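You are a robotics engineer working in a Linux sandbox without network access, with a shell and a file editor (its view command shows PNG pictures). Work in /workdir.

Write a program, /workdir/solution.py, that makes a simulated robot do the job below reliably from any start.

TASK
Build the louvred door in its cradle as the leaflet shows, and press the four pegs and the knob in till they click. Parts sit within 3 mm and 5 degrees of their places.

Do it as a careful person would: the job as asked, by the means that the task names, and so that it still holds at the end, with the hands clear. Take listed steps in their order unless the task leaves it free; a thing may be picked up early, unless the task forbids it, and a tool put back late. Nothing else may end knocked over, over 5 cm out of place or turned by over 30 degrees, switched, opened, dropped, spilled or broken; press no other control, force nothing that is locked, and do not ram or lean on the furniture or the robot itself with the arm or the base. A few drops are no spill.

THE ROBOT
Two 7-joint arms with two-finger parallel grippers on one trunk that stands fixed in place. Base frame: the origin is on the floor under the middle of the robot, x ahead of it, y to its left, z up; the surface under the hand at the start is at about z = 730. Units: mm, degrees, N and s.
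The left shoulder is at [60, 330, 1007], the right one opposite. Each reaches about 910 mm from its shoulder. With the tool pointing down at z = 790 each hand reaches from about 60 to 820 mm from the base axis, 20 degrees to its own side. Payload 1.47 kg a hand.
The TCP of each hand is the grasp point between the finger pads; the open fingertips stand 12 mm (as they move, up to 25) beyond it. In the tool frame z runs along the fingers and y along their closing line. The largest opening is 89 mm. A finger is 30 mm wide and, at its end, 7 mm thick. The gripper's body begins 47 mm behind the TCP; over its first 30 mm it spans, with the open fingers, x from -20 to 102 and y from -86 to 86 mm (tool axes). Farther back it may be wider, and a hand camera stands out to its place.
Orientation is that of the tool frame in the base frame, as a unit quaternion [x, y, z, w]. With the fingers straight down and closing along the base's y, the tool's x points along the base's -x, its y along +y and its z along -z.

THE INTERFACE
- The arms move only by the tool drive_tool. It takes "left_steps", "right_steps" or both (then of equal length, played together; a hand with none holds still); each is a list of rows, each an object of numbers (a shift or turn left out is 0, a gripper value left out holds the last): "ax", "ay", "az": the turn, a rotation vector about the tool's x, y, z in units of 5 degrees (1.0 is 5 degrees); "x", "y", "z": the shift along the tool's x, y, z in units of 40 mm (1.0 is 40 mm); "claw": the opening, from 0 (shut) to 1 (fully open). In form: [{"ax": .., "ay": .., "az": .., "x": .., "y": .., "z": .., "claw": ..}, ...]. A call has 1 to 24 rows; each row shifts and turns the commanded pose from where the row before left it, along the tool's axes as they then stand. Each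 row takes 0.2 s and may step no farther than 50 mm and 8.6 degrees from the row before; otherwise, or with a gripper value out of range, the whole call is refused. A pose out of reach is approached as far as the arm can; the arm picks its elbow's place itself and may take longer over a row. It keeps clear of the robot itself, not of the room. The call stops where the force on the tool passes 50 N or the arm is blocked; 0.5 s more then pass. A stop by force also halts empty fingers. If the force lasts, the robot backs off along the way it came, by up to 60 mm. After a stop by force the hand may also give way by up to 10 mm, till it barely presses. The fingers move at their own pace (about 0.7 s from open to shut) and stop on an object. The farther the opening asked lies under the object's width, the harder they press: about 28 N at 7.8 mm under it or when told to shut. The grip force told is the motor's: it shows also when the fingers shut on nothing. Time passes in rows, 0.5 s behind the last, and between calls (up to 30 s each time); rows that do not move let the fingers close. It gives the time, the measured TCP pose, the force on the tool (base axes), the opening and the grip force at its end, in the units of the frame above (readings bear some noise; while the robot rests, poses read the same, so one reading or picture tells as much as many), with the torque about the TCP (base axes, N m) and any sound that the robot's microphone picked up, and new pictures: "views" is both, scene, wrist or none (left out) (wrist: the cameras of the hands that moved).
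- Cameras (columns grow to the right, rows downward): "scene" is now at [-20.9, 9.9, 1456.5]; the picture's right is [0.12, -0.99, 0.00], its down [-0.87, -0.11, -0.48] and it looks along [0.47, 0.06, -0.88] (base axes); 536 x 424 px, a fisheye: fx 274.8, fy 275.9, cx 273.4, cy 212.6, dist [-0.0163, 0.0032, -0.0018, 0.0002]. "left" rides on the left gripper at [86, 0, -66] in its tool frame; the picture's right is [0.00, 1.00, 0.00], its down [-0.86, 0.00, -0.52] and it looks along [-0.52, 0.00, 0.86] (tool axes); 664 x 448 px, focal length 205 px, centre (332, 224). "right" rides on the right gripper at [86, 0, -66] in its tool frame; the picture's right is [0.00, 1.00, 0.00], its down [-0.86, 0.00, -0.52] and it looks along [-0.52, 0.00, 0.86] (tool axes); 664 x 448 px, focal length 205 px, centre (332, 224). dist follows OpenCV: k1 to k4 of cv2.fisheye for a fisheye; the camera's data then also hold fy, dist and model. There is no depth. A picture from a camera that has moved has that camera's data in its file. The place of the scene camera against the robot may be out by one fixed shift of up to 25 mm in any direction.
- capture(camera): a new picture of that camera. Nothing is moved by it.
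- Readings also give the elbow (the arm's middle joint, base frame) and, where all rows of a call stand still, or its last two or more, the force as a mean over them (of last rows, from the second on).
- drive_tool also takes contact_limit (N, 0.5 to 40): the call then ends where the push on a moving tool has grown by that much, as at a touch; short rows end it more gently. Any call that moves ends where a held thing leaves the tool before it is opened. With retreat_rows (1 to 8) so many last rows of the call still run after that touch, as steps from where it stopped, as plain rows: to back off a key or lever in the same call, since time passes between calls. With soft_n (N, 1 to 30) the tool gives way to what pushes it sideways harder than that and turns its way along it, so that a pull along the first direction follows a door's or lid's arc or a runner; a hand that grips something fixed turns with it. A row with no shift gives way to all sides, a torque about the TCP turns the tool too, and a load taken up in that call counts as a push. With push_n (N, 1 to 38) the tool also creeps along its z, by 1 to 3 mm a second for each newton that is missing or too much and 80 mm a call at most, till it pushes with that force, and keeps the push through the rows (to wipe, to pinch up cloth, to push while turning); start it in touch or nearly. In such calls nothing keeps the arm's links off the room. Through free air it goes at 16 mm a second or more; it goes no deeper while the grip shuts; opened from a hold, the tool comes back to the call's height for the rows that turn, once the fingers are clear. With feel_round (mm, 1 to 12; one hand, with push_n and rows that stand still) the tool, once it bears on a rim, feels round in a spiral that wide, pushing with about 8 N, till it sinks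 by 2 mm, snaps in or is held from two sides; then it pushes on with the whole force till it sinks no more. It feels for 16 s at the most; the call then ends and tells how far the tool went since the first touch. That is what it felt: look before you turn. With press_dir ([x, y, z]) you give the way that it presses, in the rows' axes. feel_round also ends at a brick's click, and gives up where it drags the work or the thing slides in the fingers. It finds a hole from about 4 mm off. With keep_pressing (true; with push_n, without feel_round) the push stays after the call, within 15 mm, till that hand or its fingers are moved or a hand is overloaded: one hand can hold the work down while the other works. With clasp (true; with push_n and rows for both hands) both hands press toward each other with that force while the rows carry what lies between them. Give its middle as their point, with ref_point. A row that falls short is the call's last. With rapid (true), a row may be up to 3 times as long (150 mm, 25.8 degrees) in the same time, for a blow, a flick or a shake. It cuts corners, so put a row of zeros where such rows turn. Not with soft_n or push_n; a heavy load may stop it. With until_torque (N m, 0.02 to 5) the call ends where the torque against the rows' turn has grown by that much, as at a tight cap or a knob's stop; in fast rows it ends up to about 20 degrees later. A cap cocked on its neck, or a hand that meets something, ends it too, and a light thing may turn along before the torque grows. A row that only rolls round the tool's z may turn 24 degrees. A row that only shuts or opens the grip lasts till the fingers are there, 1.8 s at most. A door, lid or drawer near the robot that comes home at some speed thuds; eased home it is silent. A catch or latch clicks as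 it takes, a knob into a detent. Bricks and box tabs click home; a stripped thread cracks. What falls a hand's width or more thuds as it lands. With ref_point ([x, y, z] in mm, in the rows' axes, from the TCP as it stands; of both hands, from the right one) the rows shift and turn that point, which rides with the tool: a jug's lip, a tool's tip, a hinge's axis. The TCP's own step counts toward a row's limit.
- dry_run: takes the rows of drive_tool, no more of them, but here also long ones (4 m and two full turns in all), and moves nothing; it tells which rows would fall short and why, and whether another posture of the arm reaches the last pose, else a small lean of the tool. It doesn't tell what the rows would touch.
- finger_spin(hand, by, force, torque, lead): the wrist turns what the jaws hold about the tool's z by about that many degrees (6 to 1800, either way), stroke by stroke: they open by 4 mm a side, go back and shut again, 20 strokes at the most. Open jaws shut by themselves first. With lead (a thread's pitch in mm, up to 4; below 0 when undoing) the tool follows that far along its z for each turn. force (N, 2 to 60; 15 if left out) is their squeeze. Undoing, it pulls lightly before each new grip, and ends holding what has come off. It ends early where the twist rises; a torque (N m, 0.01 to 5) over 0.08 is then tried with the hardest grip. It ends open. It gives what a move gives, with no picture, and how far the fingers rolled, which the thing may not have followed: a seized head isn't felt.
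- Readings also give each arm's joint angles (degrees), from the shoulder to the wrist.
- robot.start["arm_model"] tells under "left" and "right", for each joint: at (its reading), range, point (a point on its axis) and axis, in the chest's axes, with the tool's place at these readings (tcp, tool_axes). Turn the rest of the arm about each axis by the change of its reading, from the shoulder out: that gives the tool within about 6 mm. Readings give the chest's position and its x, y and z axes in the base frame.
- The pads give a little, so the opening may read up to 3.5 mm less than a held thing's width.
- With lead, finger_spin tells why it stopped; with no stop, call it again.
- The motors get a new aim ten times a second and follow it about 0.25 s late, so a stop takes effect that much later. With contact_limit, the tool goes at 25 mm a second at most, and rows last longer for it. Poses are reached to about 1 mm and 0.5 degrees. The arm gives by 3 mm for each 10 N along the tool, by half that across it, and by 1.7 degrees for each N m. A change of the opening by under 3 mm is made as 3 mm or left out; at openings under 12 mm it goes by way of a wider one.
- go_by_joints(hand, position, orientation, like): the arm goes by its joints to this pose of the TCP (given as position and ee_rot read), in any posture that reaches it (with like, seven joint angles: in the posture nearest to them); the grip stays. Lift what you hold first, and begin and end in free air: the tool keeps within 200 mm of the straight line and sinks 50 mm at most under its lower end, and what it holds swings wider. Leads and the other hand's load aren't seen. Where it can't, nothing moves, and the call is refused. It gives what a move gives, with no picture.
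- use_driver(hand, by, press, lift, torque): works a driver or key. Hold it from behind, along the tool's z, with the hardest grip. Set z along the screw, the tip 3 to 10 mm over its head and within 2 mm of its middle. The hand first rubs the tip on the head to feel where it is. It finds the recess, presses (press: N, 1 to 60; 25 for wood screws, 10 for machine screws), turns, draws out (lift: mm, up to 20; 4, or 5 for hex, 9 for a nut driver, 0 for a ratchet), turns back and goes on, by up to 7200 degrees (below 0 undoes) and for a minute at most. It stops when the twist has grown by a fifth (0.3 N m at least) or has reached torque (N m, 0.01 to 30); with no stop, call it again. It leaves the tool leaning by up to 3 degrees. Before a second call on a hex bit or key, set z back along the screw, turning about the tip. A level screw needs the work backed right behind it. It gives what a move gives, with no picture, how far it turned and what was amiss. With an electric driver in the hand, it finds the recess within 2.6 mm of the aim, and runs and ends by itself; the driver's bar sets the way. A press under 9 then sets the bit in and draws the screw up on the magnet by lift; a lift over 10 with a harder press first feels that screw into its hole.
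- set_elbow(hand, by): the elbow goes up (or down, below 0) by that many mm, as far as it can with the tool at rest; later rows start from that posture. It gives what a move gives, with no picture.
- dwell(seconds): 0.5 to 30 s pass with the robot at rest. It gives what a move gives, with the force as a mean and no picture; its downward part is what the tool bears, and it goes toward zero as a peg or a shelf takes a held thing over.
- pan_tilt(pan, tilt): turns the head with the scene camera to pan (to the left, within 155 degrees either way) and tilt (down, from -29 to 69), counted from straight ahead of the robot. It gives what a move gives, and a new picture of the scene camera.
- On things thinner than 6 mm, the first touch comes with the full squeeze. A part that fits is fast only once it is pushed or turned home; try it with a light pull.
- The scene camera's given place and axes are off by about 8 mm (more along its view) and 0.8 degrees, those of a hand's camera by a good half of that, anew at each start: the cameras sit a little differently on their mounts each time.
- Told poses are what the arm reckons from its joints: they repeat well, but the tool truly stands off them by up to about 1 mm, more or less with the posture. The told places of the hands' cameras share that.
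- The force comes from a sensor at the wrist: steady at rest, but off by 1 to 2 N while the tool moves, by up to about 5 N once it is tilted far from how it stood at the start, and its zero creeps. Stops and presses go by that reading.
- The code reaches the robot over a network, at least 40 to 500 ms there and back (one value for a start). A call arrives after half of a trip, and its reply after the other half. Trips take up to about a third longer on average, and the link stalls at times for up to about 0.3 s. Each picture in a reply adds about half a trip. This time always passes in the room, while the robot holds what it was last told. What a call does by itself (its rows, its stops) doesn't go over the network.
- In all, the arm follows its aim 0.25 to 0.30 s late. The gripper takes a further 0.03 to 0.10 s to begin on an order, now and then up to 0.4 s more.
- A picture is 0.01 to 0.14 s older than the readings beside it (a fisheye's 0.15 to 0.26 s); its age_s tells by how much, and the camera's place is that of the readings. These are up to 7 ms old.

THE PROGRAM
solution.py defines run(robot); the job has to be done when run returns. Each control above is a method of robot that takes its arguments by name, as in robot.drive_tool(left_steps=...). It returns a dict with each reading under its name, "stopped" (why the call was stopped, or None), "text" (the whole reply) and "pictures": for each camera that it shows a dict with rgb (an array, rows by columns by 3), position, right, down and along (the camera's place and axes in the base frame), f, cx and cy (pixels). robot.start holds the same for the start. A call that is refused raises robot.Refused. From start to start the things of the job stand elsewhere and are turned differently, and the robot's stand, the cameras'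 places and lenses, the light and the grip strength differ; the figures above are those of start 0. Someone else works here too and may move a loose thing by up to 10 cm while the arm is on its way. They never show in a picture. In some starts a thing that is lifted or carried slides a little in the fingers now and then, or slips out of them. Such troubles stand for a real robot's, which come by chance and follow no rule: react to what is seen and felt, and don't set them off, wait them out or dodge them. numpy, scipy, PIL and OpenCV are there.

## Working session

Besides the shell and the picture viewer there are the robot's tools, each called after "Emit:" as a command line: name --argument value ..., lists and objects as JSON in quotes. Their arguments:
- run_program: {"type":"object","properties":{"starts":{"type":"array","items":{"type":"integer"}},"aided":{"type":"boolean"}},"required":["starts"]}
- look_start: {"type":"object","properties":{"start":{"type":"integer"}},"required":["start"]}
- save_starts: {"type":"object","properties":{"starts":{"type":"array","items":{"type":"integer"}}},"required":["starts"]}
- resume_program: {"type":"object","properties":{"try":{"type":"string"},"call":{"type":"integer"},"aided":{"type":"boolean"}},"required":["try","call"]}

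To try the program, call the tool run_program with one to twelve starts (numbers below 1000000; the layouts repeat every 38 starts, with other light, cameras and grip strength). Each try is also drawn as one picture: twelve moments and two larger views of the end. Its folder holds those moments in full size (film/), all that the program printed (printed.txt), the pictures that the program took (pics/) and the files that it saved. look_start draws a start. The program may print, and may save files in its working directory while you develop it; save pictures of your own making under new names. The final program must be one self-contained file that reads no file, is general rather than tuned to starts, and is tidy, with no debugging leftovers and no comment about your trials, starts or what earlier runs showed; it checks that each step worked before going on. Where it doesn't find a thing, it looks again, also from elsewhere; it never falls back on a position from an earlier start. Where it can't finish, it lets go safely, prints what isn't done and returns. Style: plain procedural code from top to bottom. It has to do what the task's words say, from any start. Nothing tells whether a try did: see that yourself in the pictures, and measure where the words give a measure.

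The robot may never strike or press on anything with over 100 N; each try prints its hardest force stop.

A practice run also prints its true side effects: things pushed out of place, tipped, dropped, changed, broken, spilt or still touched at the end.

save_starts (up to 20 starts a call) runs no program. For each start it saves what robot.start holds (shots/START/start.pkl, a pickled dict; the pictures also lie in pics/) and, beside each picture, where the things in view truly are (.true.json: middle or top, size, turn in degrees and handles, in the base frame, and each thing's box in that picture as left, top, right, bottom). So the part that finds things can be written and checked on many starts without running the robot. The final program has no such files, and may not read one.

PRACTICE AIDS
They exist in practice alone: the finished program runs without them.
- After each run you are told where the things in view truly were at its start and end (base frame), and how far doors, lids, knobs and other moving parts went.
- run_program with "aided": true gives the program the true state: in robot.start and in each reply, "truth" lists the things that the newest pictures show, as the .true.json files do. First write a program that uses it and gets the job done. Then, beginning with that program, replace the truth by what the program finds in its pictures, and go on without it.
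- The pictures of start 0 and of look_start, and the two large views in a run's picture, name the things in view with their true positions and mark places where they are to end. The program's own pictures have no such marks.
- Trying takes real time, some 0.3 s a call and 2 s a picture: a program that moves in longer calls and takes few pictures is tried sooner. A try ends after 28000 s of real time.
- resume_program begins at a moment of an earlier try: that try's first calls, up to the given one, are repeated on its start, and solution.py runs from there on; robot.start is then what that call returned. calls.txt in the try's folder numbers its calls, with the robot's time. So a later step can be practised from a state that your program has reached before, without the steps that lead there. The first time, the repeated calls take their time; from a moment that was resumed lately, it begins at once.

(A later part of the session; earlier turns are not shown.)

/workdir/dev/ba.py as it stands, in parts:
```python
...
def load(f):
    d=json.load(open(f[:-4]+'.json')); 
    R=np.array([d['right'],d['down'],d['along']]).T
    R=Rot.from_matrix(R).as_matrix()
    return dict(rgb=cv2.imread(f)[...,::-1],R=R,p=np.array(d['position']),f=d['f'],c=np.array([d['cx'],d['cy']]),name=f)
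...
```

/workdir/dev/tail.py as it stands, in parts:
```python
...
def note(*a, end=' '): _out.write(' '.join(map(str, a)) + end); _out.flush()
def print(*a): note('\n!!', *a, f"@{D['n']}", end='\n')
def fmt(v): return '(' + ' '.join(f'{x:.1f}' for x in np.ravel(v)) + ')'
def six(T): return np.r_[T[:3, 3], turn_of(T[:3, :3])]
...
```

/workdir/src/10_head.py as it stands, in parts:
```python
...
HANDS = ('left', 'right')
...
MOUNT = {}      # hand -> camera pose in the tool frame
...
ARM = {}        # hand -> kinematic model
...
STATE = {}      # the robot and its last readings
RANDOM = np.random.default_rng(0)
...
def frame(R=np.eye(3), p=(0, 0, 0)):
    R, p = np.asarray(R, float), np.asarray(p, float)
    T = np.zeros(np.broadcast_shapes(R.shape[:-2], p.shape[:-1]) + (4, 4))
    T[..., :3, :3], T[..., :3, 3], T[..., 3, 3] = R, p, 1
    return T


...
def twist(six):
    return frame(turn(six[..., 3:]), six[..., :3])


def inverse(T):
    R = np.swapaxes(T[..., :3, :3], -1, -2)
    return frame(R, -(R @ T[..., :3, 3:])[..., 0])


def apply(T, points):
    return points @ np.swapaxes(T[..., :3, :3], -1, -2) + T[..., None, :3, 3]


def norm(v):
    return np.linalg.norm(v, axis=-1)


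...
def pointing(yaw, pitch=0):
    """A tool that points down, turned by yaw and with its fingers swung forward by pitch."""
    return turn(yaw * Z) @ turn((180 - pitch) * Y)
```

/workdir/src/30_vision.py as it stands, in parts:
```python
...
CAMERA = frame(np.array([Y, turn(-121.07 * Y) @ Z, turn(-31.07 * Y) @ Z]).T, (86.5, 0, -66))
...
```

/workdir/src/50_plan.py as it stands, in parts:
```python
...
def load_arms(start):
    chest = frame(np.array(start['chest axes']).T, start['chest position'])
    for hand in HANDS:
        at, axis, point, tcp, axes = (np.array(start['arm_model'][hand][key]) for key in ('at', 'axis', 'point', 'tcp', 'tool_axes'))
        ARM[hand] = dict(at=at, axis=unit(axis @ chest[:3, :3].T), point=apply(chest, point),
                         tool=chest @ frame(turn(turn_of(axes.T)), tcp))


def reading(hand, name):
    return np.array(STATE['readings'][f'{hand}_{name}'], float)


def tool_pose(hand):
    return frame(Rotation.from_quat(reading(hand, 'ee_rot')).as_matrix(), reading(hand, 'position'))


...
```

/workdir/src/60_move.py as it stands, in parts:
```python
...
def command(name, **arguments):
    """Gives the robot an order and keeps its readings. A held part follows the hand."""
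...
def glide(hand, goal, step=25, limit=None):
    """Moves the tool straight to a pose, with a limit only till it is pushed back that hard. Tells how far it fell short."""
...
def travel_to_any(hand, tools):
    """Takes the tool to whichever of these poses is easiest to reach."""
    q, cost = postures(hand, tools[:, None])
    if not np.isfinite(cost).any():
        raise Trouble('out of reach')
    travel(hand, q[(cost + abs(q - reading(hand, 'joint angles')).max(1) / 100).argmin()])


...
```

```bash
cd /workdir; cat dev/tail.py dev/lib.py dev/build.py dev/e9lib.py
```

```text
# ================= development logging
import pickle, copy, time, traceback, os
np.set_printoptions(precision=1, suppress=True, linewidth=200)
_out = open('out.txt', 'w'); _log = open('log.pkl', 'wb'); D = dict(n=0, tag='', looks=0)
def note(*a, end=' '): _out.write(' '.join(map(str, a)) + end); _out.flush()
def print(*a): note('\n!!', *a, f"@{D['n']}", end='\n')
def fmt(v): return '(' + ' '.join(f'{x:.1f}' for x in np.ravel(v)) + ')'
def six(T): return np.r_[T[:3, 3], turn_of(T[:3, :3])]
def tilt_of(T): return f"{np.degrees(np.arccos(np.clip(-T[2,2],-1,1))):.0f}"
def _wrap(f):
    name = f.__name__[1:]; inner = globals()[name]
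    globals()[name] = lambda *a, **k: f(inner, *a, **k)
@_wrap
def _command(inner, name, **k):
    D['n'] += 1
    try: return inner(name, **k)
    finally:
        r = STATE['readings']; st = r.get('stopped')
        for l in r['text'].split('\n'):
            if 'heard' in l: note('<' + l[:40] + '>')
        if st and 'changed by as much' not in st: note(f"[stop@{D['n']} {st[:60]}]")
        if r.get('truth'): D['truth'] = r['truth']
@_wrap
def _look(inner, hand):
    v = inner(hand); D['view'] = v; D['looks'] += 1
    pickle.dump(dict(n=D['n'], tag=D['tag'], hand=hand, tool=v['tool'], width=v['width'], f=v['f'], centre=v['centre'], told=tool_pose(hand), png=cv2.imencode('.png', v['rgb'])[1],
                     mount=dict(MOUNT), grey=dict(GREY), things=copy.deepcopy([{a: b for a, b in t.items() if a != 'views'} for t in THINGS]), truth=STATE['readings'].get('truth')), _log); _log.flush()
    return v
def stock(): return ' '.join(f"{k[:7]}:{len(all_of(k))}" for k in COUNTS if len(all_of(k)) != COUNTS[k])
@_wrap
def _survey(inner):
    D['tag'] = 'survey'; t = time.process_time(); inner(); note(f"survey t={STATE['readings']['clock']:.0f} cpu={time.process_time()-t:.0f} cradle{fmt(the('cradle')['pose'][:2,3])}", stock(), end='\n')
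@_wrap
def _survey_closely(inner, kind):
    D['tag'] = 'close'; inner(kind); note('close', stock(), [int(100 * t.get('merit', 0)) for t in loose(kind)])
@_wrap
def _pick(inner, plan):
    p = plan['part']; D['tag'] = 'pick ' + p['kind']
    note(f"| {plan['hand'][0].upper()} c{plan['cost']:.0f} w{plan['width']:.0f} t{tilt_of(p['pose']@plan['tool'])}>{tilt_of(plan['place'])}")
    r = inner(plan); D['tag'] = 'grip ' + p['kind']; note(f"g{reading(plan['hand'],'grip_width'):.1f}" if r else 'replan'); return r
@_wrap
def _check_part(inner, hand, part):
    try: d = inner(hand, part); note(f"d{d:.1f}"); return d
    finally: note(f"m{100*merit([D['view']], part):.0f}@{D['n']}")
@_wrap
def _check_grip(inner, part, view):
    g = part['grip']; g0 = part['gripped']; inner(part, view)
    d = six(shift(-15 * Z) @ part['grip'] @ inverse(g) @ shift(15 * Z))
    if part['gripped'] is not g0: note('SLID' + fmt(d[[0, 2, 4]]) + f"@{D['n']}")
    elif abs(d).max() > 1.2: note('h' + fmt(d[[0, 2, 4]]))
    m = support([view], part)
    if m < 0.45: note(f"s{100*m:.0f}@{D['n']}")
@_wrap
def _line_up(inner, hand, goal, way, corners):
    D['line'] = (goal, way, corners); inner(hand, goal, way, corners); D['line'] = None
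_ctl = open('ctl.txt', 'w')
@_wrap
def _insert(inner, part, berth, eq):
    D['ins'] = (part, berth, eq); inner(part, berth, eq)
@_wrap
def _glide(inner, hand, goal, step=25, limit=None):
    r = inner(hand, goal, step, limit)
    if step == 2 and held():
        part, berth, eq = D['ins']; mouth, way = mouth_pose(berth, part['kind']); tip = SHAPES[part['kind']]['boxes'][..., 2].min() * Z
        e = apply(inverse(mouth) @ part['pose'] @ inverse(eq), tip[None])[0] - tip
        note(f"T{fmt(e * (1, 1, -1))}" + (fmt(six(inverse(mouth) @ part['pose'] @ inverse(eq))[3:]) if 'stile' in part['kind'] else ''))
    elif D.get('line'):
        G, way, c = D['line']; e = apply(tool_pose(hand), c) - apply(G, c)
        _ctl.write(f"{held()[0]['kind'][:4]} {hand} {e.mean(0)@way:.1f} {norm(np.cross(e.mean(0),way)):.2f} {norm(np.cross(e-e.mean(0),way)).max():.2f} {norm(six(inverse(G)@tool_pose(hand))[3:]):.2f}\n"); _ctl.flush()
    elif r > 3: note(f"short{r:.0f}@{D['n']}")
    return r
@_wrap
def _check_seat(inner, hand, part, seat):
    D['tag'] = 'seat ' + part['kind']
    try: d = inner(hand, part, seat); note(f"p{d:.1f}"); return d
    finally: note(f"m{100*merit([D['view']], part):.0f}@{D['n']}")
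@_wrap
def _press_home(inner, part):
    note('| press'); inner(part)
@_wrap
def _set_opening(inner, hand, width):
    r = inner(hand, width)
    if width == 0 and reading(hand, 'grip_width') > 44: note(f"{hand[0].upper()} t{tilt_of(tool_pose(hand))} w{reading(hand, 'grip_width'):.1f}")
    return r
@_wrap
def _do_step(inner, kind, seat, owner):
    k = [i for i, s in enumerate(STEPS) if s[1] is seat][0]
    pickle.dump((THINGS, CLUTTER, MOUNT, GREY, {a: b for a, b in STATE.items() if a != 'robot' and a != 'readings'}, ARM, k), open(f"state{D['n']}.pkl", 'wb'))
    note(f"{k} {kind[:7]}@{D['n']}"); inner(kind, seat, owner); note(f"t={STATE['readings']['clock']:.0f}", end='\n')
@_wrap
def _run(inner, robot):
    t = time.time()
    try:
        if RESUME:
            T, C, M, G, S, A, k = pickle.load(open(RESUME, 'rb')); THINGS[:] = T; CLUTTER[:] = C; MOUNT.update(M); GREY.update(G); STATE.update(S); ARM.update(A)
            for p in built(): p['seat'] = [s[1] for s in STEPS if np.allclose(s[1], p['seat'], atol=2)][0]
            D['n'] = int(RESUME.split('state')[1][:-4]); STATE.update(robot=robot, readings=robot.start); work(STEPS[k:UPTO], None)
        else:
            del STEPS[UPTO:]; inner(robot)
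    except Exception: note(traceback.format_exc()[-700:])
    note(f"end t={STATE['readings']['clock']:.0f} real={time.time()-t:.0f} cpu={time.process_time():.0f} looks={D['looks']}", end='\n')
# loads the source parts into this namespace, for offline work
import glob, pickle, time, sys, os
for _f in sorted(glob.glob('/workdir/src/*.py')): exec(compile(open(_f).read(), _f, 'exec'))
np.set_printoptions(precision=2, suppress=True, linewidth=200)
def six(T): return np.r_[T[:3, 3], Rotation.from_matrix(T[:3, :3]).as_rotvec(degrees=True)]
def old_views(path):
    for h in HANDS: MOUNT[h] = CAMERA.copy()
    L = pickle.load(open(path, 'rb'))
    return [make_view(h, p, r) for h, r, p in L], L
def draw(view, things=None, sc=2, col=(0, 255, 0), mask=True, gain=1):
    things = THINGS if things is None else things
    rgb = (255 * (view['rgb'] / 255) ** (1 / gain)).astype(np.uint8)
    im = cv2.resize(rgb[..., ::-1], None, fx=sc, fy=sc, interpolation=cv2.INTER_CUBIC)
    if mask:
        m = cv2.resize(view['free'].astype(np.uint8), None, fx=sc, fy=sc, interpolation=cv2.INTER_NEAREST)
        im[cv2.morphologyEx(m, cv2.MORPH_GRADIENT, np.ones((2, 2), np.uint8)) > 0] = (255, 0, 255)
    if things:
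        for t, c in zip(things, visible(view, things)):
            for q in project(view, apply(t['pose'], SHAPES[t['kind']]['points'][c])):
                x, y = np.round((q + 0.5) * sc - 0.5).astype(int); im[y:y + 1 + (sc > 2), x:x + 1 + (sc > 2)] = col
    return im
def sheet(ims, nc, path='viz/a.png', rot=True):
    ims = [np.ascontiguousarray(i[::-1, ::-1]) if rot else i for i in ims]
    h = max(i.shape[0] for i in ims); w = max(i.shape[1] for i in ims)
    ims = [cv2.copyMakeBorder(i, 0, h - i.shape[0], 0, w - i.shape[1], cv2.BORDER_CONSTANT) for i in ims]
    while len(ims) % nc: ims.append(np.zeros_like(ims[0]))
    cv2.imwrite(path, np.vstack([np.hstack(ims[i:i + nc]) for i in range(0, len(ims), nc)]))
STARTS = (0, 1, 6, 7, 15, 17, 18, 19, 23, 30, 33, 35)
def survey_views(s):
    views, L = old_views(f'runs/009_start{s}/log.pkl'); st = pickle.load(open(f'shots/{s}/start.pkl', 'rb'))
    return views, [make_view(h, st['pictures'][h], st) for h in HANDS], L
def mounts(): return [np.r_[MOUNT[h][:3,3]-CAMERA[:3,3],six(inverse(CAMERA)@MOUNT[h])[3:]] for h in HANDS]
def edge_index(model):
    e = model['edges']; out = []; P = model['points']
    step = 1.5 if (model['round'] or model is SHAPES['finger']) else None
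    for st in (3.0, 2.5, 1.5, 2.0):
        ln = norm(e[:, 1] - e[:, 0]); c = np.maximum(np.where(ln < 5, 1, 3), ln // st).astype(int)
        if c.sum() == len(P): return np.repeat(np.arange(len(e)), c)
def edge_obs(views, thing, acc, key=None, reach=2.5):
    model = SHAPES[thing['kind']]; idx = edge_index(model)
    for v in views:
        c = visible(v, [thing])[0]
        if len(c) < 3: continue
        points, across, offset, weight = match_edges(v, thing, c, reach); C = camera(v)
        local = (points - C[:3, 3]) @ C[:3, :3]
        pull = np.c_[across, -np.sum(across * local[:, :2], 1) / local[:, 2]] * v['f'] / local[:, 2:] @ C[:3, :3].T @ thing['pose'][:3, :3]
        acc.setdefault(key or thing['kind'], []).append(np.c_[idx[c], pull, offset, weight])
def edge_report(acc, key, kind=None, minlen=5, minn=30):
    A = np.concatenate(acc[key]); model = SHAPES[kind or key]
    for k, e in enumerate(model['edges']):
        a = A[A[:, 0] == k]
        if len(a) < minn or norm(e[1] - e[0]) < minlen: continue
        x = np.zeros(3)
        for sc in (2, 1, .5, .4, .4):
            w = a[:, 5] / (1 + ((a[:, 4] - a[:, 1:4] @ x) / sc) ** 2)
            H = a[:, 1:4].T @ (w[:, None] * a[:, 1:4]); x = np.linalg.solve(H + 0.004 * np.trace(H) * np.eye(3) + 1e-9 * np.eye(3), a[:, 1:4].T @ (w * a[:, 4]))
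        r = a[:, 4] - a[:, 1:4] @ x; ev = np.linalg.eigvalsh(H)
        print(key, ' '.join(f'{a_:g}' if abs(a_ - b_) < .01 else f'{a_:.0f}..{b_:.0f}' for a_, b_ in zip(e[0].round(1), e[1].round(1))), 'off', x.round(1), f'n={len(a)} sup={np.mean(np.sqrt(a[:,5])*(abs(r)<.8)):.2f} c={ev[1]/max(ev[2],1e-9):.2f}')
def truth_things(T):
    out = {}
    for i, t in enumerate(T):
        k = {'louvre slat': 'slat', 'tenoned rail': 'rail', 'walnut peg': 'peg'}.get(t['name'], t['name'])
        if 'stile' in k: out[k] = dict(kind=k, pose=frame(turn(((t['yaw'] + 180) % 180 - 90) * Z), t['centre']))
        elif t['tilt'] == 0: out[f'{k} {i}'] = dict(kind=k, pose=frame(turn((t['yaw'] + 90) * Z), t['centre']))
    return out

def compare(T):
    out = []; used = set()
    for t in T:
        k = {'louvre slat': 'slat', 'tenoned rail': 'rail', 'walnut peg': 'peg'}.get(t['name'], t['name'])
        c = [(norm(x['pose'][:3, 3] - t['centre']), i) for i, x in enumerate(THINGS) if x['kind'] == k]
        d, i = min(c) if c else (999, -1)
        if d < 8: used.add(i)
        if d > 2.2: out.append(f"{k}{t['centre']}t{t['tilt']} d={d:.1f}")
    return out, [(x['kind'], x['pose'][:3, 3].round().tolist(), round(float(x['pose'][2, 2]), 1), round(float(x.get('merit', 0)), 2)) for i, x in enumerate(THINGS) if i not in used and x['kind'] in COLOURS and x['kind'] != 'knob']
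def world(s):
    views, op, L = survey_views(s); m, g, T = pickle.load(open(f'dev/w{s}.pkl', 'rb')); MOUNT.update(m); GREY.update(g); THINGS[:] = T
    [mask_hand(v) for v in views]; return views, L
def crop(view, thing, half=70, sc=2, **kw):
    im = draw(view, [thing], sc=sc, **kw); c = (project(view, thing['pose'][:3, 3]) * sc).astype(int); h = half * sc
    im = cv2.copyMakeBorder(im, h, h, h, h, cv2.BORDER_CONSTANT); c = np.clip(c, 0, np.array(im.shape[1::-1]) - 2 * h)
    return im[c[1]:c[1] + 2 * h, c[0]:c[0] + 2 * h]
def topmap(sc=0.6, view=None):
    im = np.zeros((int(780 * sc), int(1340 * sc), 3), np.uint8)
    px = lambda p: np.stack([(710 - p[..., 1]) * sc, (920 - p[..., 0]) * sc], -1).astype(np.int32)
    for lo, hi in sorted(CLUTTER, key=lambda b: b[1][2]):
        c = cv2.applyColorMap(np.uint8([[np.clip((hi[2] - 730) / 250 * 255, 0, 255)]]), cv2.COLORMAP_JET)[0, 0].tolist()
        cv2.rectangle(im, px(np.array(lo)).tolist(), px(np.array(hi)).tolist(), c, -1)
    for F, h in zip(*solids_of(THINGS)):
        cv2.polylines(im, [cv2.convexHull(px(apply(F, np.array(list(itertools.product((-1, 1), repeat=3))) * h)))], True, (255, 255, 255), 1)
    return im
def load_log(run):
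    out = []
    with open(glob.glob(f'runs/{run}*/log.pkl')[0], 'rb') as f:
        while True:
            try: out.append(pickle.load(f))
            except Exception: return out
def entry(L, n): return min(L, key=lambda e: abs(e['n'] - n))
def restore(e):
    import copy
    MOUNT.update(e['mount']); GREY.update(e['grey']); THINGS[:] = copy.deepcopy(e['things'])
    rgb = cv2.imdecode(e['png'], 1)
    v = dict(hand=e['hand'], tool=e['tool'].copy(), rgb=rgb, image=cv2.GaussianBlur(rgb.astype(np.float32), (0, 0), 0.6), f=e['f'], centre=e['centre'], width=e['width'])
    mask_hand(v); STATE['readings'] = {e['hand'] + '_position': e['told'][:3, 3], e['hand'] + '_ee_rot': Rotation.from_matrix(e['told'][:3, :3]).as_quat(), e['hand'] + '_grip_width': e['width']}
    globals()['look'] = lambda hand: v
    return v
def zoom(view, point, half=60, sc=5, things=None, gain=1.2):
    im = draw(view, things, sc=sc, mask=False, gain=gain); c = (project(view, point) * sc).astype(int); h = half * sc
    im = cv2.copyMakeBorder(im, h, h, h, h, cv2.BORDER_CONSTANT); c = np.clip(c, 0, np.array(im.shape[1::-1]) - 2 * h)
    return im[c[1]:c[1] + 2 * h, c[0]:c[0] + 2 * h]
import sys, glob
s = ''.join(open(f).read() for f in sorted(glob.glob('/workdir/src/*.py')))
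a = dict(x.split('=') for x in sys.argv[2:])
if sys.argv[1:2] == ['dev']:
    s += f"\nRESUME = {a.get('resume')!r}; UPTO = {a.get('upto', 99)}\n" + open('/workdir/dev/tail.py').read()
    if 'extra' in a: s += open(a['extra']).read()
compile(s, 'solution.py', 'exec'); open('/workdir/solution.py', 'w').write(s)
def vec(a): return np.array([np.cos(np.radians(a)), np.sin(np.radians(a)), 0])
Z = np.array([0, 0, 1.])
def insert(h, tip, R, L, depth, n, u, lim=6, pat=((0,0),(1,0),(-1,0),(0,1.3),(0,-1.3),(1,1.3),(-1,-1.3),(1,-1.3),(-1,1.3))):
    t = R.T @ (-L * Z)
    for dn, du in pat:
        goal = tip + dn * n + du * u
        p = goal + L * Z
        for k in range(3):
            move(h, p + 10 * Z, R); move(h, p + 4 * Z, step=4, rest=1)
            q, Q = pose(h); e = goal - (q + Q @ t); e[2] = 0
            if np.linalg.norm(e) < 0.5: break
            p = p + e * 0.8
        r = S['r'] = S['robot'].drive_tool(**{h + '_steps': rows_to(p + 4 * Z, R, p - depth * Z, R, step=3)}, contact_limit=lim)
        q, Q = pose(h); d = q + Q @ t - tip
        print(f"   try {dn},{du} -> n={d@n:.1f} u={d@u:.1f} z={d[2]:.1f} t={r['clock']}")
        CMD[h] = (np.r_[p[:2], q[2]], R)
        if d[2] < -7: return d
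    raise SystemExit
def park(h): 
    s = 1 if h == 'left' else -1
    p = CMD[h][0].copy(); p[2] = max(p[2], 1030); move(h, p)
    move(h, [330, 430 * s, 1100], ori(60 * s))
def carry(h, src, yaw0, top, L, tip, yaw1, depth, w, n, u, app, g=13):
    tcpz = top + 25 - g; L = L + 25 - g
    move(h, [src[0], src[1], 1010], ori(yaw0), claw=(w + 18) / 89)
    move(h, [src[0], src[1], tcpz + 30]); move(h, [src[0], src[1], tcpz], rest=2); claw(h, 0)
    move(h, [src[0], src[1], tcpz + 40], step=15); move(h, [src[0] - 15, src[1], 888 + L])
    move(h, [400, src[1], 888 + L]); move(h, [400, tip[1] + app[1], 888 + L], ori(yaw1))
    move(h, tip + app + (L + 12) * Z)
    d = insert(h, tip, CMD[h][1], L, depth, n, u)
    claw(h, max(12.2, w + 4)); rel(h, 35 * Z, step=10); move(h, [400, tip[1], 1020])
    return d
MR = Rot.from_matrix(np.array([[0, 1, 0], [-0.8565, 0, -0.5161], [-0.5161, 0, 0.8565]]).T).as_matrix()
def aim(c, target, up=(0, 0, 1)):
    a = np.array(target, float) - c; a /= np.linalg.norm(a); r = -np.cross(a, up); r /= np.linalg.norm(r); d = np.cross(a, r)
    return np.array([r, d, a]).T @ MR.T
def truth(*keys): print([(t['name'][:10], t['centre'], t['yaw'], t['tilt']) for t in LOG[-1][1]['truth'] if any(k in t['name'] for k in keys)])
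```

```bash
cd /workdir; cat > dev/x1.py <<'EOF'

def rows_of(hand, *moves):
    return {hand + '_steps': [dict(zip(('x', 'y', 'z', 'ax', 'ay', 'az'), (np.array(m, float) / (40, 40, 40, 5, 5, 5)).tolist())) for m in moves]}
def run(robot):
    STATE.update(robot=robot, readings=robot.start, working='right')
    MOUNT.update({hand: CAMERA for hand in HANDS}); load_arms(robot.start)
    np.set_printoptions(precision=2)
    tip = np.array([[0, 0, 140.]])
    for hand, place, yaw, pitch in (('left', (480, 200, 1040), 35, 0), ('right', (480, 100, 1040), -145, 15)):
        travel_to_any(hand, frame(pointing(yaw, pitch), place)[None])
        T0 = tool_pose(hand)
        if hand == 'left':
            for ax in (0, 1):
                out = []
                for k in [1] * 6 + [-1] * 9:
                    command('drive_tool', **rows_of(hand, 0.4 * k * np.eye(6)[ax])); out.append(six(inverse(T0) @ tool_pose(hand))[ax])
                note('step', ax, fmt(out), end='\n')
        down = np.array([0, 0, 1, 0, 0, 0.]); side = np.array([1, 1, 0, .3, .3, .3])
        pats = dict(plain=lambda c: [c], updown=lambda c: [c - 6 * down, 6 * down], updown2=lambda c: [c - 8 * down, 4 * down, 4 * down],
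                    side=lambda c: [c - 6 * down + 2 * side, -2 * side, 6 * down], ring=lambda c: [c + 3 * side, -5 * side, 3.2 * side, -1.8 * side, .6 * side])
        for name, pat in pats.items():
            E = []
            for trial in range(4):
                G = T0 @ twist(RANDOM.normal(0, 1, 6) * (8, 8, 3, 2, 2, 2)); glide(hand, G); e = []
                for it in range(5):
                    c = six(inverse(tool_pose(hand)) @ G); command('drive_tool', **rows_of(hand, *pat(c)))
                    d = inverse(G) @ tool_pose(hand); e.append((norm(apply(d, tip)[0, :2]), norm(six(d)[3:])))
                for it in range(2):
                    command('drive_tool', **rows_of(hand, 2 * down, 2 * down), contact_limit=6)
                    d = inverse(G) @ tool_pose(hand); e.append((norm(apply(d, tip)[0, :2]), norm(six(d)[3:])))
                E.append(e)
            E = np.sqrt((np.array(E) ** 2).mean(0)); note(hand, name, 'tip', E[:, 0], 'rot', E[:, 1], end='\n')
EOF
python dev/build.py dev extra=dev/x1.py
```

```text
(no output)
```

Emit:
run_program --starts '[0]'

```text
start 0: the program crashed; ended at 236 s after 192 calls; force stops 0; side effects: none; picture: runs/023_start0/film.png
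truly, at the start (base frame, mm): hinge stile middle [377.0, 256.0, 763.0], turned -80.0 degrees; knob stile middle [310.0, 244.0, 763.0], turned -80.0 degrees; tenoned rail middle [390.0, -70.0, 820.0], turned -90.0 degrees; tenoned rail middle [401.0, -232.0, 814.0], turned -127.0 degrees; louvre slat middle [482.0, -51.0, 808.0], turned -87.0 degrees; louvre slat middle [485.0, -111.0, 808.0], turned -87.0 degrees; louvre slat middle [488.0, -171.0, 808.0], turned -87.0 degrees; louvre slat middle [552.0, -48.0, 808.0], turned -87.0 degrees; louvre slat middle [555.0, -108.0, 808.0], turned -87.0 degrees; louvre slat middle [558.0, -168.0, 808.0], turned -87.0 degrees; louvre slat middle [622.0, -45.0, 808.0], turned -87.0 degrees; louvre slat middle [625.0, -105.0, 808.0], turned -87.0 degrees; louvre slat middle [628.0, -165.0, 808.0], turned -87.0 degrees; walnut peg middle [276.0, -133.0, 736.0], turned -87.0 degrees; walnut peg middle [279.0, -60.0, 736.0], turned -83.0 degrees; walnut peg middle [320.0, -110.0, 759.0], turned 90.0 degrees
truly, at the end (base frame, mm): hinge stile middle [377.0, 256.0, 763.0], turned -80.0 degrees; knob stile middle [310.0, 244.0, 763.0], turned -80.0 degrees; tenoned rail middle [390.0, -70.0, 820.0], turned -90.0 degrees; tenoned rail middle [401.0, -232.0, 814.0], turned -127.0 degrees; louvre slat middle [482.0, -51.0, 808.0], turned -87.0 degrees; louvre slat middle [485.0, -111.0, 808.0], turned -87.0 degrees; louvre slat middle [488.0, -171.0, 808.0], turned -87.0 degrees; louvre slat middle [552.0, -48.0, 808.0], turned -87.0 degrees; louvre slat middle [555.0, -108.0, 808.0], turned -87.0 degrees; louvre slat middle [558.0, -168.0, 808.0], turned -87.0 degrees; louvre slat middle [622.0, -45.0, 808.0], turned -87.0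 degrees; louvre slat middle [625.0, -105.0, 808.0], turned -87.0 degrees; louvre slat middle [628.0, -165.0, 808.0], turned -87.0 degrees; walnut peg middle [276.0, -133.0, 736.0], turned -87.0 degrees; walnut peg middle [279.0, -60.0, 736.0], turned -83.0 degrees; walnut peg middle [320.0, -110.0, 759.0], turned 90.0 degrees
Traceback (most recent call last):
  File "solution.py", line 1747, in run
    travel_to_any(hand, frame(pointing(yaw, pitch), place)[None])
    ~~~~~~~~~~~~~^^^^^^^^^^^^^^^^^^^^^^^^^^^^^^^^^^^^^^^^^^^^^^^^
  File "solution.py", line 1174, in travel_to_any
    raise Trouble('out of reach')
<run_path>.Trouble: out of reach
```

```bash
cd /workdir; cat $(ls -d runs/* | tail -1)/out.txt
```

```text
step 0 (0.0 0.8 0.7 0.6 2.5 2.3 2.3 2.3 0.7 0.9 0.8 -0.1 -0.1 -1.0 -1.6)
step 1 (0.6 0.5 1.9 1.8 1.8 3.0 2.1 2.1 2.1 0.8 0.9 0.9 -0.3 -0.1 -1.3)
left plain tip [0.56 0.91 0.89 1.01 0.77 0.5  0.89] rot [0.24 0.33 0.19 0.37 0.28 0.3  0.3 ]
left updown tip [0.87 0.94 0.76 0.81 1.09 0.88 1.  ] rot [0.35 0.31 0.31 0.26 0.39 0.39 0.39]
left updown2 tip [0.59 0.85 0.89 0.51 0.84 0.99 0.68] rot [0.27 0.38 0.26 0.22 0.45 0.41 0.41]
left side tip [0.73 1.17 1.09 0.98 0.71 0.78 0.8 ] rot [0.24 0.37 0.29 0.32 0.19 0.25 0.28]
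left ring tip [1.02 1.02 0.89 1.05 0.7  0.85 1.03] rot [0.25 0.35 0.42 0.32 0.38 0.38 0.38]
```

```bash
cd /workdir; cat > dev/x1.py <<'EOF'

def rows_of(hand, *moves):
    return {hand + '_steps': [dict(zip(('x', 'y', 'z', 'ax', 'ay', 'az'), (np.array(m, float) / (40, 40, 40, 5, 5, 5)).tolist())) for m in moves]}
def run(robot):
    STATE.update(robot=robot, readings=robot.start, working='right')
    MOUNT.update({hand: CAMERA for hand in HANDS}); load_arms(robot.start)
    hand = 'left'
    travel_to_any(hand, frame(pointing(35, 0), (480, 200, 1040))[None])
    T0 = tool_pose(hand); q0 = reading(hand, 'joint angles'); rec = []
    def go(m, tag, **k):
        r = command('drive_tool', **rows_of(hand, *m), **k); rec.append((tag, np.sum(m, 0), tool_pose(hand), reading(hand, 'joint angles'), reading(hand, 'elbow'), reading(hand, 'force')))
    for k in [1] * 20 + [-1] * 20: go([0.2 * k * np.eye(6)[0]], 'x')
    for k in range(4): go([np.zeros(6)], 'zero')
    for k in [1] * 16: go([0.5 * k * np.eye(6)[2]], 'z')
    for k in range(6): go([-8 * np.eye(6)[2], 8 * np.eye(6)[2]], 'rep')
    for k in range(4): go([-8 * np.eye(6)[0], 8 * np.eye(6)[0]], 'repx')
    for k in range(4): go([8 * np.eye(6)[0], -8 * np.eye(6)[0]], 'rep-x')
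    pickle.dump((T0, q0, rec, ARM), open('x.pkl', 'wb'))
EOF
python dev/build.py dev extra=dev/x1.py
```

```text
(no output)
```

Emit:
run_program --starts '[0]' --aided true

```text
start 0: the program ran to its end; ended at 79 s after 76 calls; force stops 0; side effects: none; picture: runs/024_start0/film.png
truly, at the start (base frame, mm): hinge stile middle [377.0, 256.0, 763.0], turned -80.0 degrees; knob stile middle [310.0, 244.0, 763.0], turned -80.0 degrees; tenoned rail middle [390.0, -70.0, 820.0], turned -90.0 degrees; tenoned rail middle [401.0, -232.0, 814.0], turned -127.0 degrees; louvre slat middle [482.0, -51.0, 808.0], turned -87.0 degrees; louvre slat middle [485.0, -111.0, 808.0], turned -87.0 degrees; louvre slat middle [488.0, -171.0, 808.0], turned -87.0 degrees; louvre slat middle [552.0, -48.0, 808.0], turned -87.0 degrees; louvre slat middle [555.0, -108.0, 808.0], turned -87.0 degrees; louvre slat middle [558.0, -168.0, 808.0], turned -87.0 degrees; louvre slat middle [622.0, -45.0, 808.0], turned -87.0 degrees; louvre slat middle [625.0, -105.0, 808.0], turned -87.0 degrees; louvre slat middle [628.0, -165.0, 808.0], turned -87.0 degrees; walnut peg middle [276.0, -133.0, 736.0], turned -87.0 degrees; walnut peg middle [279.0, -60.0, 736.0], turned -83.0 degrees; walnut peg middle [320.0, -110.0, 759.0], turned 90.0 degrees
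truly, at the end (base frame, mm): hinge stile middle [377.0, 256.0, 763.0], turned -80.0 degrees; knob stile middle [310.0, 244.0, 763.0], turned -80.0 degrees; tenoned rail middle [390.0, -70.0, 820.0], turned -90.0 degrees; tenoned rail middle [401.0, -232.0, 814.0], turned -127.0 degrees; louvre slat middle [482.0, -51.0, 808.0], turned -87.0 degrees; louvre slat middle [485.0, -111.0, 808.0], turned -87.0 degrees; louvre slat middle [488.0, -171.0, 808.0], turned -87.0 degrees; louvre slat middle [552.0, -48.0, 808.0], turned -87.0 degrees; louvre slat middle [555.0, -108.0, 808.0], turned -87.0 degrees; louvre slat middle [558.0, -168.0, 808.0], turned -87.0 degrees; louvre slat middle [622.0, -45.0, 808.0], turned -87.0 degrees; louvre slat middle [625.0, -105.0, 808.0], turned -87.0 degrees; louvre slat middle [628.0, -165.0, 808.0], turned -87.0 degrees; walnut peg middle [276.0, -133.0, 736.0], turned -87.0 degrees; walnut peg middle [279.0, -60.0, 736.0], turned -83.0 degrees; walnut peg middle [320.0, -110.0, 759.0], turned 90.0 degrees
```

```bash
cd /workdir; cat > dev/x2.py <<'EOF'
exec(open('dev/lib.py').read())
T0,q0,rec,A=pickle.load(open(sorted(glob.glob('runs/*/x.pkl'))[-1],'rb')); c=np.zeros(6)
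for tag,m,T,q,el,f in rec:
    c+=m; print(tag, c[[0,2]].round(1), ' '.join(f'{x:.1f}' for x in six(inverse(T0)@T)-c), '|', ' '.join(f'{x*10:.0f}' for x in q-q0))
EOF
python dev/x2.py
```

```text
x [0.2 0. ] -0.1 -0.0 0.0 0.0 -0.1 0.3 | 1 -1 0 1 -1 0 -1
x [0.4 0. ] -0.3 -0.0 0.0 0.0 -0.1 0.3 | 1 -1 0 1 -1 0 -1
x [0.6 0. ] -0.5 -0.0 0.0 0.0 -0.1 0.3 | 1 -1 0 1 -1 0 -1
x [0.8 0. ] -0.7 -0.0 0.0 0.0 -0.1 0.3 | 1 -1 0 1 -1 0 -1
x [1. 0.] -0.0 0.6 0.0 0.0 -0.1 0.3 | 1 -3 0 3 -1 0 -1
x [1.2 0. ] -0.2 0.6 0.1 0.0 -0.1 0.3 | 1 -2 0 2 -1 0 -1
x [1.4 0. ] -0.4 0.6 0.1 0.0 -0.1 0.3 | 1 -2 0 2 -1 0 -1
x [1.6 0. ] -0.6 0.6 0.1 0.0 -0.1 0.3 | 1 -2 0 2 -1 0 -1
x [1.8 0. ] -0.8 0.6 0.1 0.0 -0.1 0.3 | 1 -2 0 2 -1 0 -1
x [2. 0.] 0.2 0.2 -0.1 0.0 -0.1 0.1 | 2 -3 1 3 -1 0 1
x [2.2 0. ] 0.1 0.2 0.0 0.0 -0.1 0.3 | 2 -3 1 4 -1 0 1
x [2.4 0. ] -0.1 0.2 0.0 0.0 -0.1 0.3 | 2 -3 1 4 -1 0 1
x [2.6 0. ] -0.3 0.2 0.0 0.0 -0.1 0.3 | 2 -3 1 4 -1 0 1
x [2.8 0. ] -0.5 0.2 0.0 0.0 -0.1 0.3 | 2 -3 1 4 -1 0 1
x [3. 0.] -0.7 0.2 0.0 0.0 -0.1 0.3 | 2 -3 1 4 -1 0 1
x [3.2 0. ] -0.1 0.7 0.1 0.0 -0.1 0.3 | 2 -5 1 5 -1 0 1
x [3.4 0. ] -0.3 0.7 0.1 0.0 -0.1 0.3 | 2 -5 1 5 -1 0 1
x [3.6 0. ] -0.5 0.7 0.1 0.0 -0.1 0.3 | 2 -5 1 5 -1 0 1
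x [3.8 0. ] -0.7 0.7 0.1 0.0 -0.1 0.3 | 2 -5 1 5 -1 0 1
x [4. 0.] -0.9 0.7 0.1 0.0 -0.1 0.3 | 2 -5 1 5 -1 0 1
x [3.8 0. ] -0.7 0.7 0.1 0.0 -0.1 0.3 | 2 -5 1 5 -1 0 1
x [3.6 0. ] -0.5 0.7 0.1 0.0 -0.1 0.3 | 2 -5 1 5 -1 0 1
x [3.4 0. ] -0.3 0.7 0.1 0.0 -0.1 0.3 | 2 -5 1 5 -1 0 1
x [3.2 0. ] -0.1 0.7 0.1 0.0 -0.1 0.3 | 2 -5 1 5 -1 0 1
x [3. 0.] 0.1 0.7 0.1 0.0 -0.1 0.3 | 2 -5 1 5 -1 0 1
x [2.8 0. ] -0.6 0.1 0.1 0.0 -0.1 0.3 | 2 -3 1 3 -1 0 1
x [2.6 0. ] -0.3 0.2 0.1 0.0 -0.1 0.3 | 2 -3 1 4 -1 0 1
x [2.4 0. ] -0.1 0.2 0.1 0.0 -0.1 0.3 | 2 -3 1 4 -1 0 1
x [2.2 0. ] 0.1 0.2 0.1 0.0 -0.1 0.3 | 2 -3 1 4 -1 0 1
x [2. 0.] 0.3 0.2 0.1 0.0 -0.1 0.3 | 2 -3 1 4 -1 0 1
x [1.8 0. ] 0.5 0.2 0.1 0.0 -0.1 0.3 | 2 -3 1 4 -1 0 1
x [1.6 0. ] -0.8 0.6 0.1 0.0 -0.1 0.3 | 1 -2 0 2 -1 0 -1
x [1.4 0. ] -0.6 0.6 0.1 0.0 -0.1 0.3 | 1 -2 0 3 -1 0 -1
x [1.2 0. ] -0.4 0.6 0.1 0.0 -0.1 0.3 | 1 -2 0 3 -1 0 -1
x [1. 0.] -0.2 0.6 0.1 0.0 -0.1 0.3 | 1 -2 0 3 -1 0 -1
x [0.8 0. ] 0.0 0.6 0.1 0.0 -0.1 0.3 | 1 -2 0 3 -1 0 -1
x [0.6 0. ] -0.4 0.3 0.1 0.0 -0.1 0.3 | 1 -1 0 1 -1 0 -2
x [0.4 0. ] -0.3 0.2 0.0 0.0 -0.1 0.3 | 1 -1 0 1 -1 0 -1
x [0.2 0. ] -0.1 0.2 0.0 0.0 -0.1 0.3 | 1 -1 0 1 -1 0 -1
x [-0.  0.] 0.1 0.2 0.0 0.0 -0.1 0.3 | 1 -1 0 1 -1 0 -1
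zero [-0.  0.] 0.1 0.2 0.0 0.0 -0.1 0.3 | 1 -1 0 1 -1 0 -1
zero [-0.  0.] 0.1 0.2 0.0 0.0 -0.1 0.3 | 1 -1 0 1 -1 0 -1
zero [-0.  0.] 0.1 0.2 0.0 0.0 -0.1 0.3 | 1 -1 0 1 -1 0 -1
zero [-0.  0.] 0.1 0.2 0.0 0.0 -0.1 0.3 | 1 -1 0 1 -1 0 -1
z [-0.   0.5] 0.1 0.2 -0.5 0.0 -0.1 0.3 | 1 -1 0 1 -1 0 -1
z [-0.  1.] 0.2 0.0 0.0 0.0 -0.1 0.3 | 1 -1 0 2 -1 -2 -1
z [-0.   1.5] 0.2 0.0 -0.5 0.0 -0.1 0.3 | 1 -1 0 2 -1 -2 -1
z [-0.  2.] 0.0 0.1 0.0 0.0 -0.1 0.3 | 1 -1 0 4 -1 -3 -1
z [-0.   2.5] 0.0 0.1 -0.5 0.0 -0.1 0.3 | 1 -1 0 4 -1 -3 -1
z [-0.  3.] 0.2 0.3 -0.1 0.0 -0.1 0.3 | 1 0 0 5 -1 -5 -1
z [-0.   3.5] 0.2 0.3 -0.7 0.0 -0.1 0.3 | 1 0 0 5 -1 -5 -1
z [-0.  4.] 0.1 0.1 0.1 0.0 -0.1 0.3 | 1 0 0 7 -1 -7 -1
z [-0.   4.5] 0.2 0.1 0.5 0.0 -0.1 0.3 | 1 0 0 8 -1 -8 -1
z [-0.  5.] 0.2 0.1 0.0 0.0 -0.1 0.3 | 1 0 0 8 -1 -8 -1
z [-0.   5.5] 0.2 0.0 0.7 0.0 -0.1 0.3 | 1 0 0 10 -1 -10 -1
z [-0.  6.] 0.2 0.0 0.2 0.0 -0.1 0.3 | 1 0 0 10 -1 -10 -1
z [-0.   6.5] 0.3 0.1 0.6 0.0 -0.1 0.3 | 1 0 0 11 -1 -11 -1
z [-0.  7.] 0.2 0.0 0.0 0.0 -0.1 0.3 | 1 0 0 11 -1 -11 -1
z [-0.   7.5] 0.0 0.3 0.4 0.0 -0.1 0.3 | 1 0 0 13 -1 -13 -1
z [-0.  8.] -0.0 0.2 -0.2 0.0 -0.1 0.3 | 1 0 0 13 -1 -13 -1
rep [-0.  8.] -0.5 0.8 0.5 -0.1 -0.1 0.3 | 0 0 -1 14 -1 -13 -3
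rep [-0.  8.] -0.2 0.5 0.5 0.0 -0.1 0.3 | 0 0 0 13 -1 -13 -2
rep [-0.  8.] -0.5 0.2 0.1 0.0 -0.1 0.3 | 0 1 0 12 -1 -13 -2
rep [-0.  8.] -0.2 0.3 0.3 0.0 -0.1 0.3 | 0 1 0 13 -1 -13 -2
rep [-0.  8.] -0.4 0.2 0.3 -0.1 -0.1 0.3 | 0 1 0 12 -1 -13 -2
rep [-0.  8.] -0.3 0.3 -0.0 0.0 -0.1 0.3 | 0 1 0 13 -1 -13 -2
repx [-0.  8.] -0.4 0.9 0.7 0.0 -0.1 0.3 | 0 0 0 14 -1 -14 -2
repx [-0.  8.] -0.3 1.0 0.7 0.0 -0.1 0.1 | -1 0 0 14 -1 -14 -2
repx [-0.  8.] 0.0 0.8 0.7 0.0 -0.1 0.1 | 0 -1 0 15 -1 -14 -2
repx [-0.  8.] -0.2 0.5 0.4 0.0 -0.1 0.1 | 0 0 0 14 -1 -14 -1
rep-x [-0.  8.] -0.2 0.5 -0.0 0.0 -0.1 0.3 | -1 0 0 13 -1 -13 -2
rep-x [-0.  8.] -0.2 0.2 -0.1 0.0 -0.1 0.3 | -1 0 1 13 -1 -13 -2
rep-x [-0.  8.] -0.1 0.1 -0.0 0.0 -0.1 0.3 | -1 1 1 12 -1 -13 -2
rep-x [-0.  8.] -0.0 0.7 -0.6 0.0 -0.1 0.3 | -1 -1 1 13 -1 -13 -2
```

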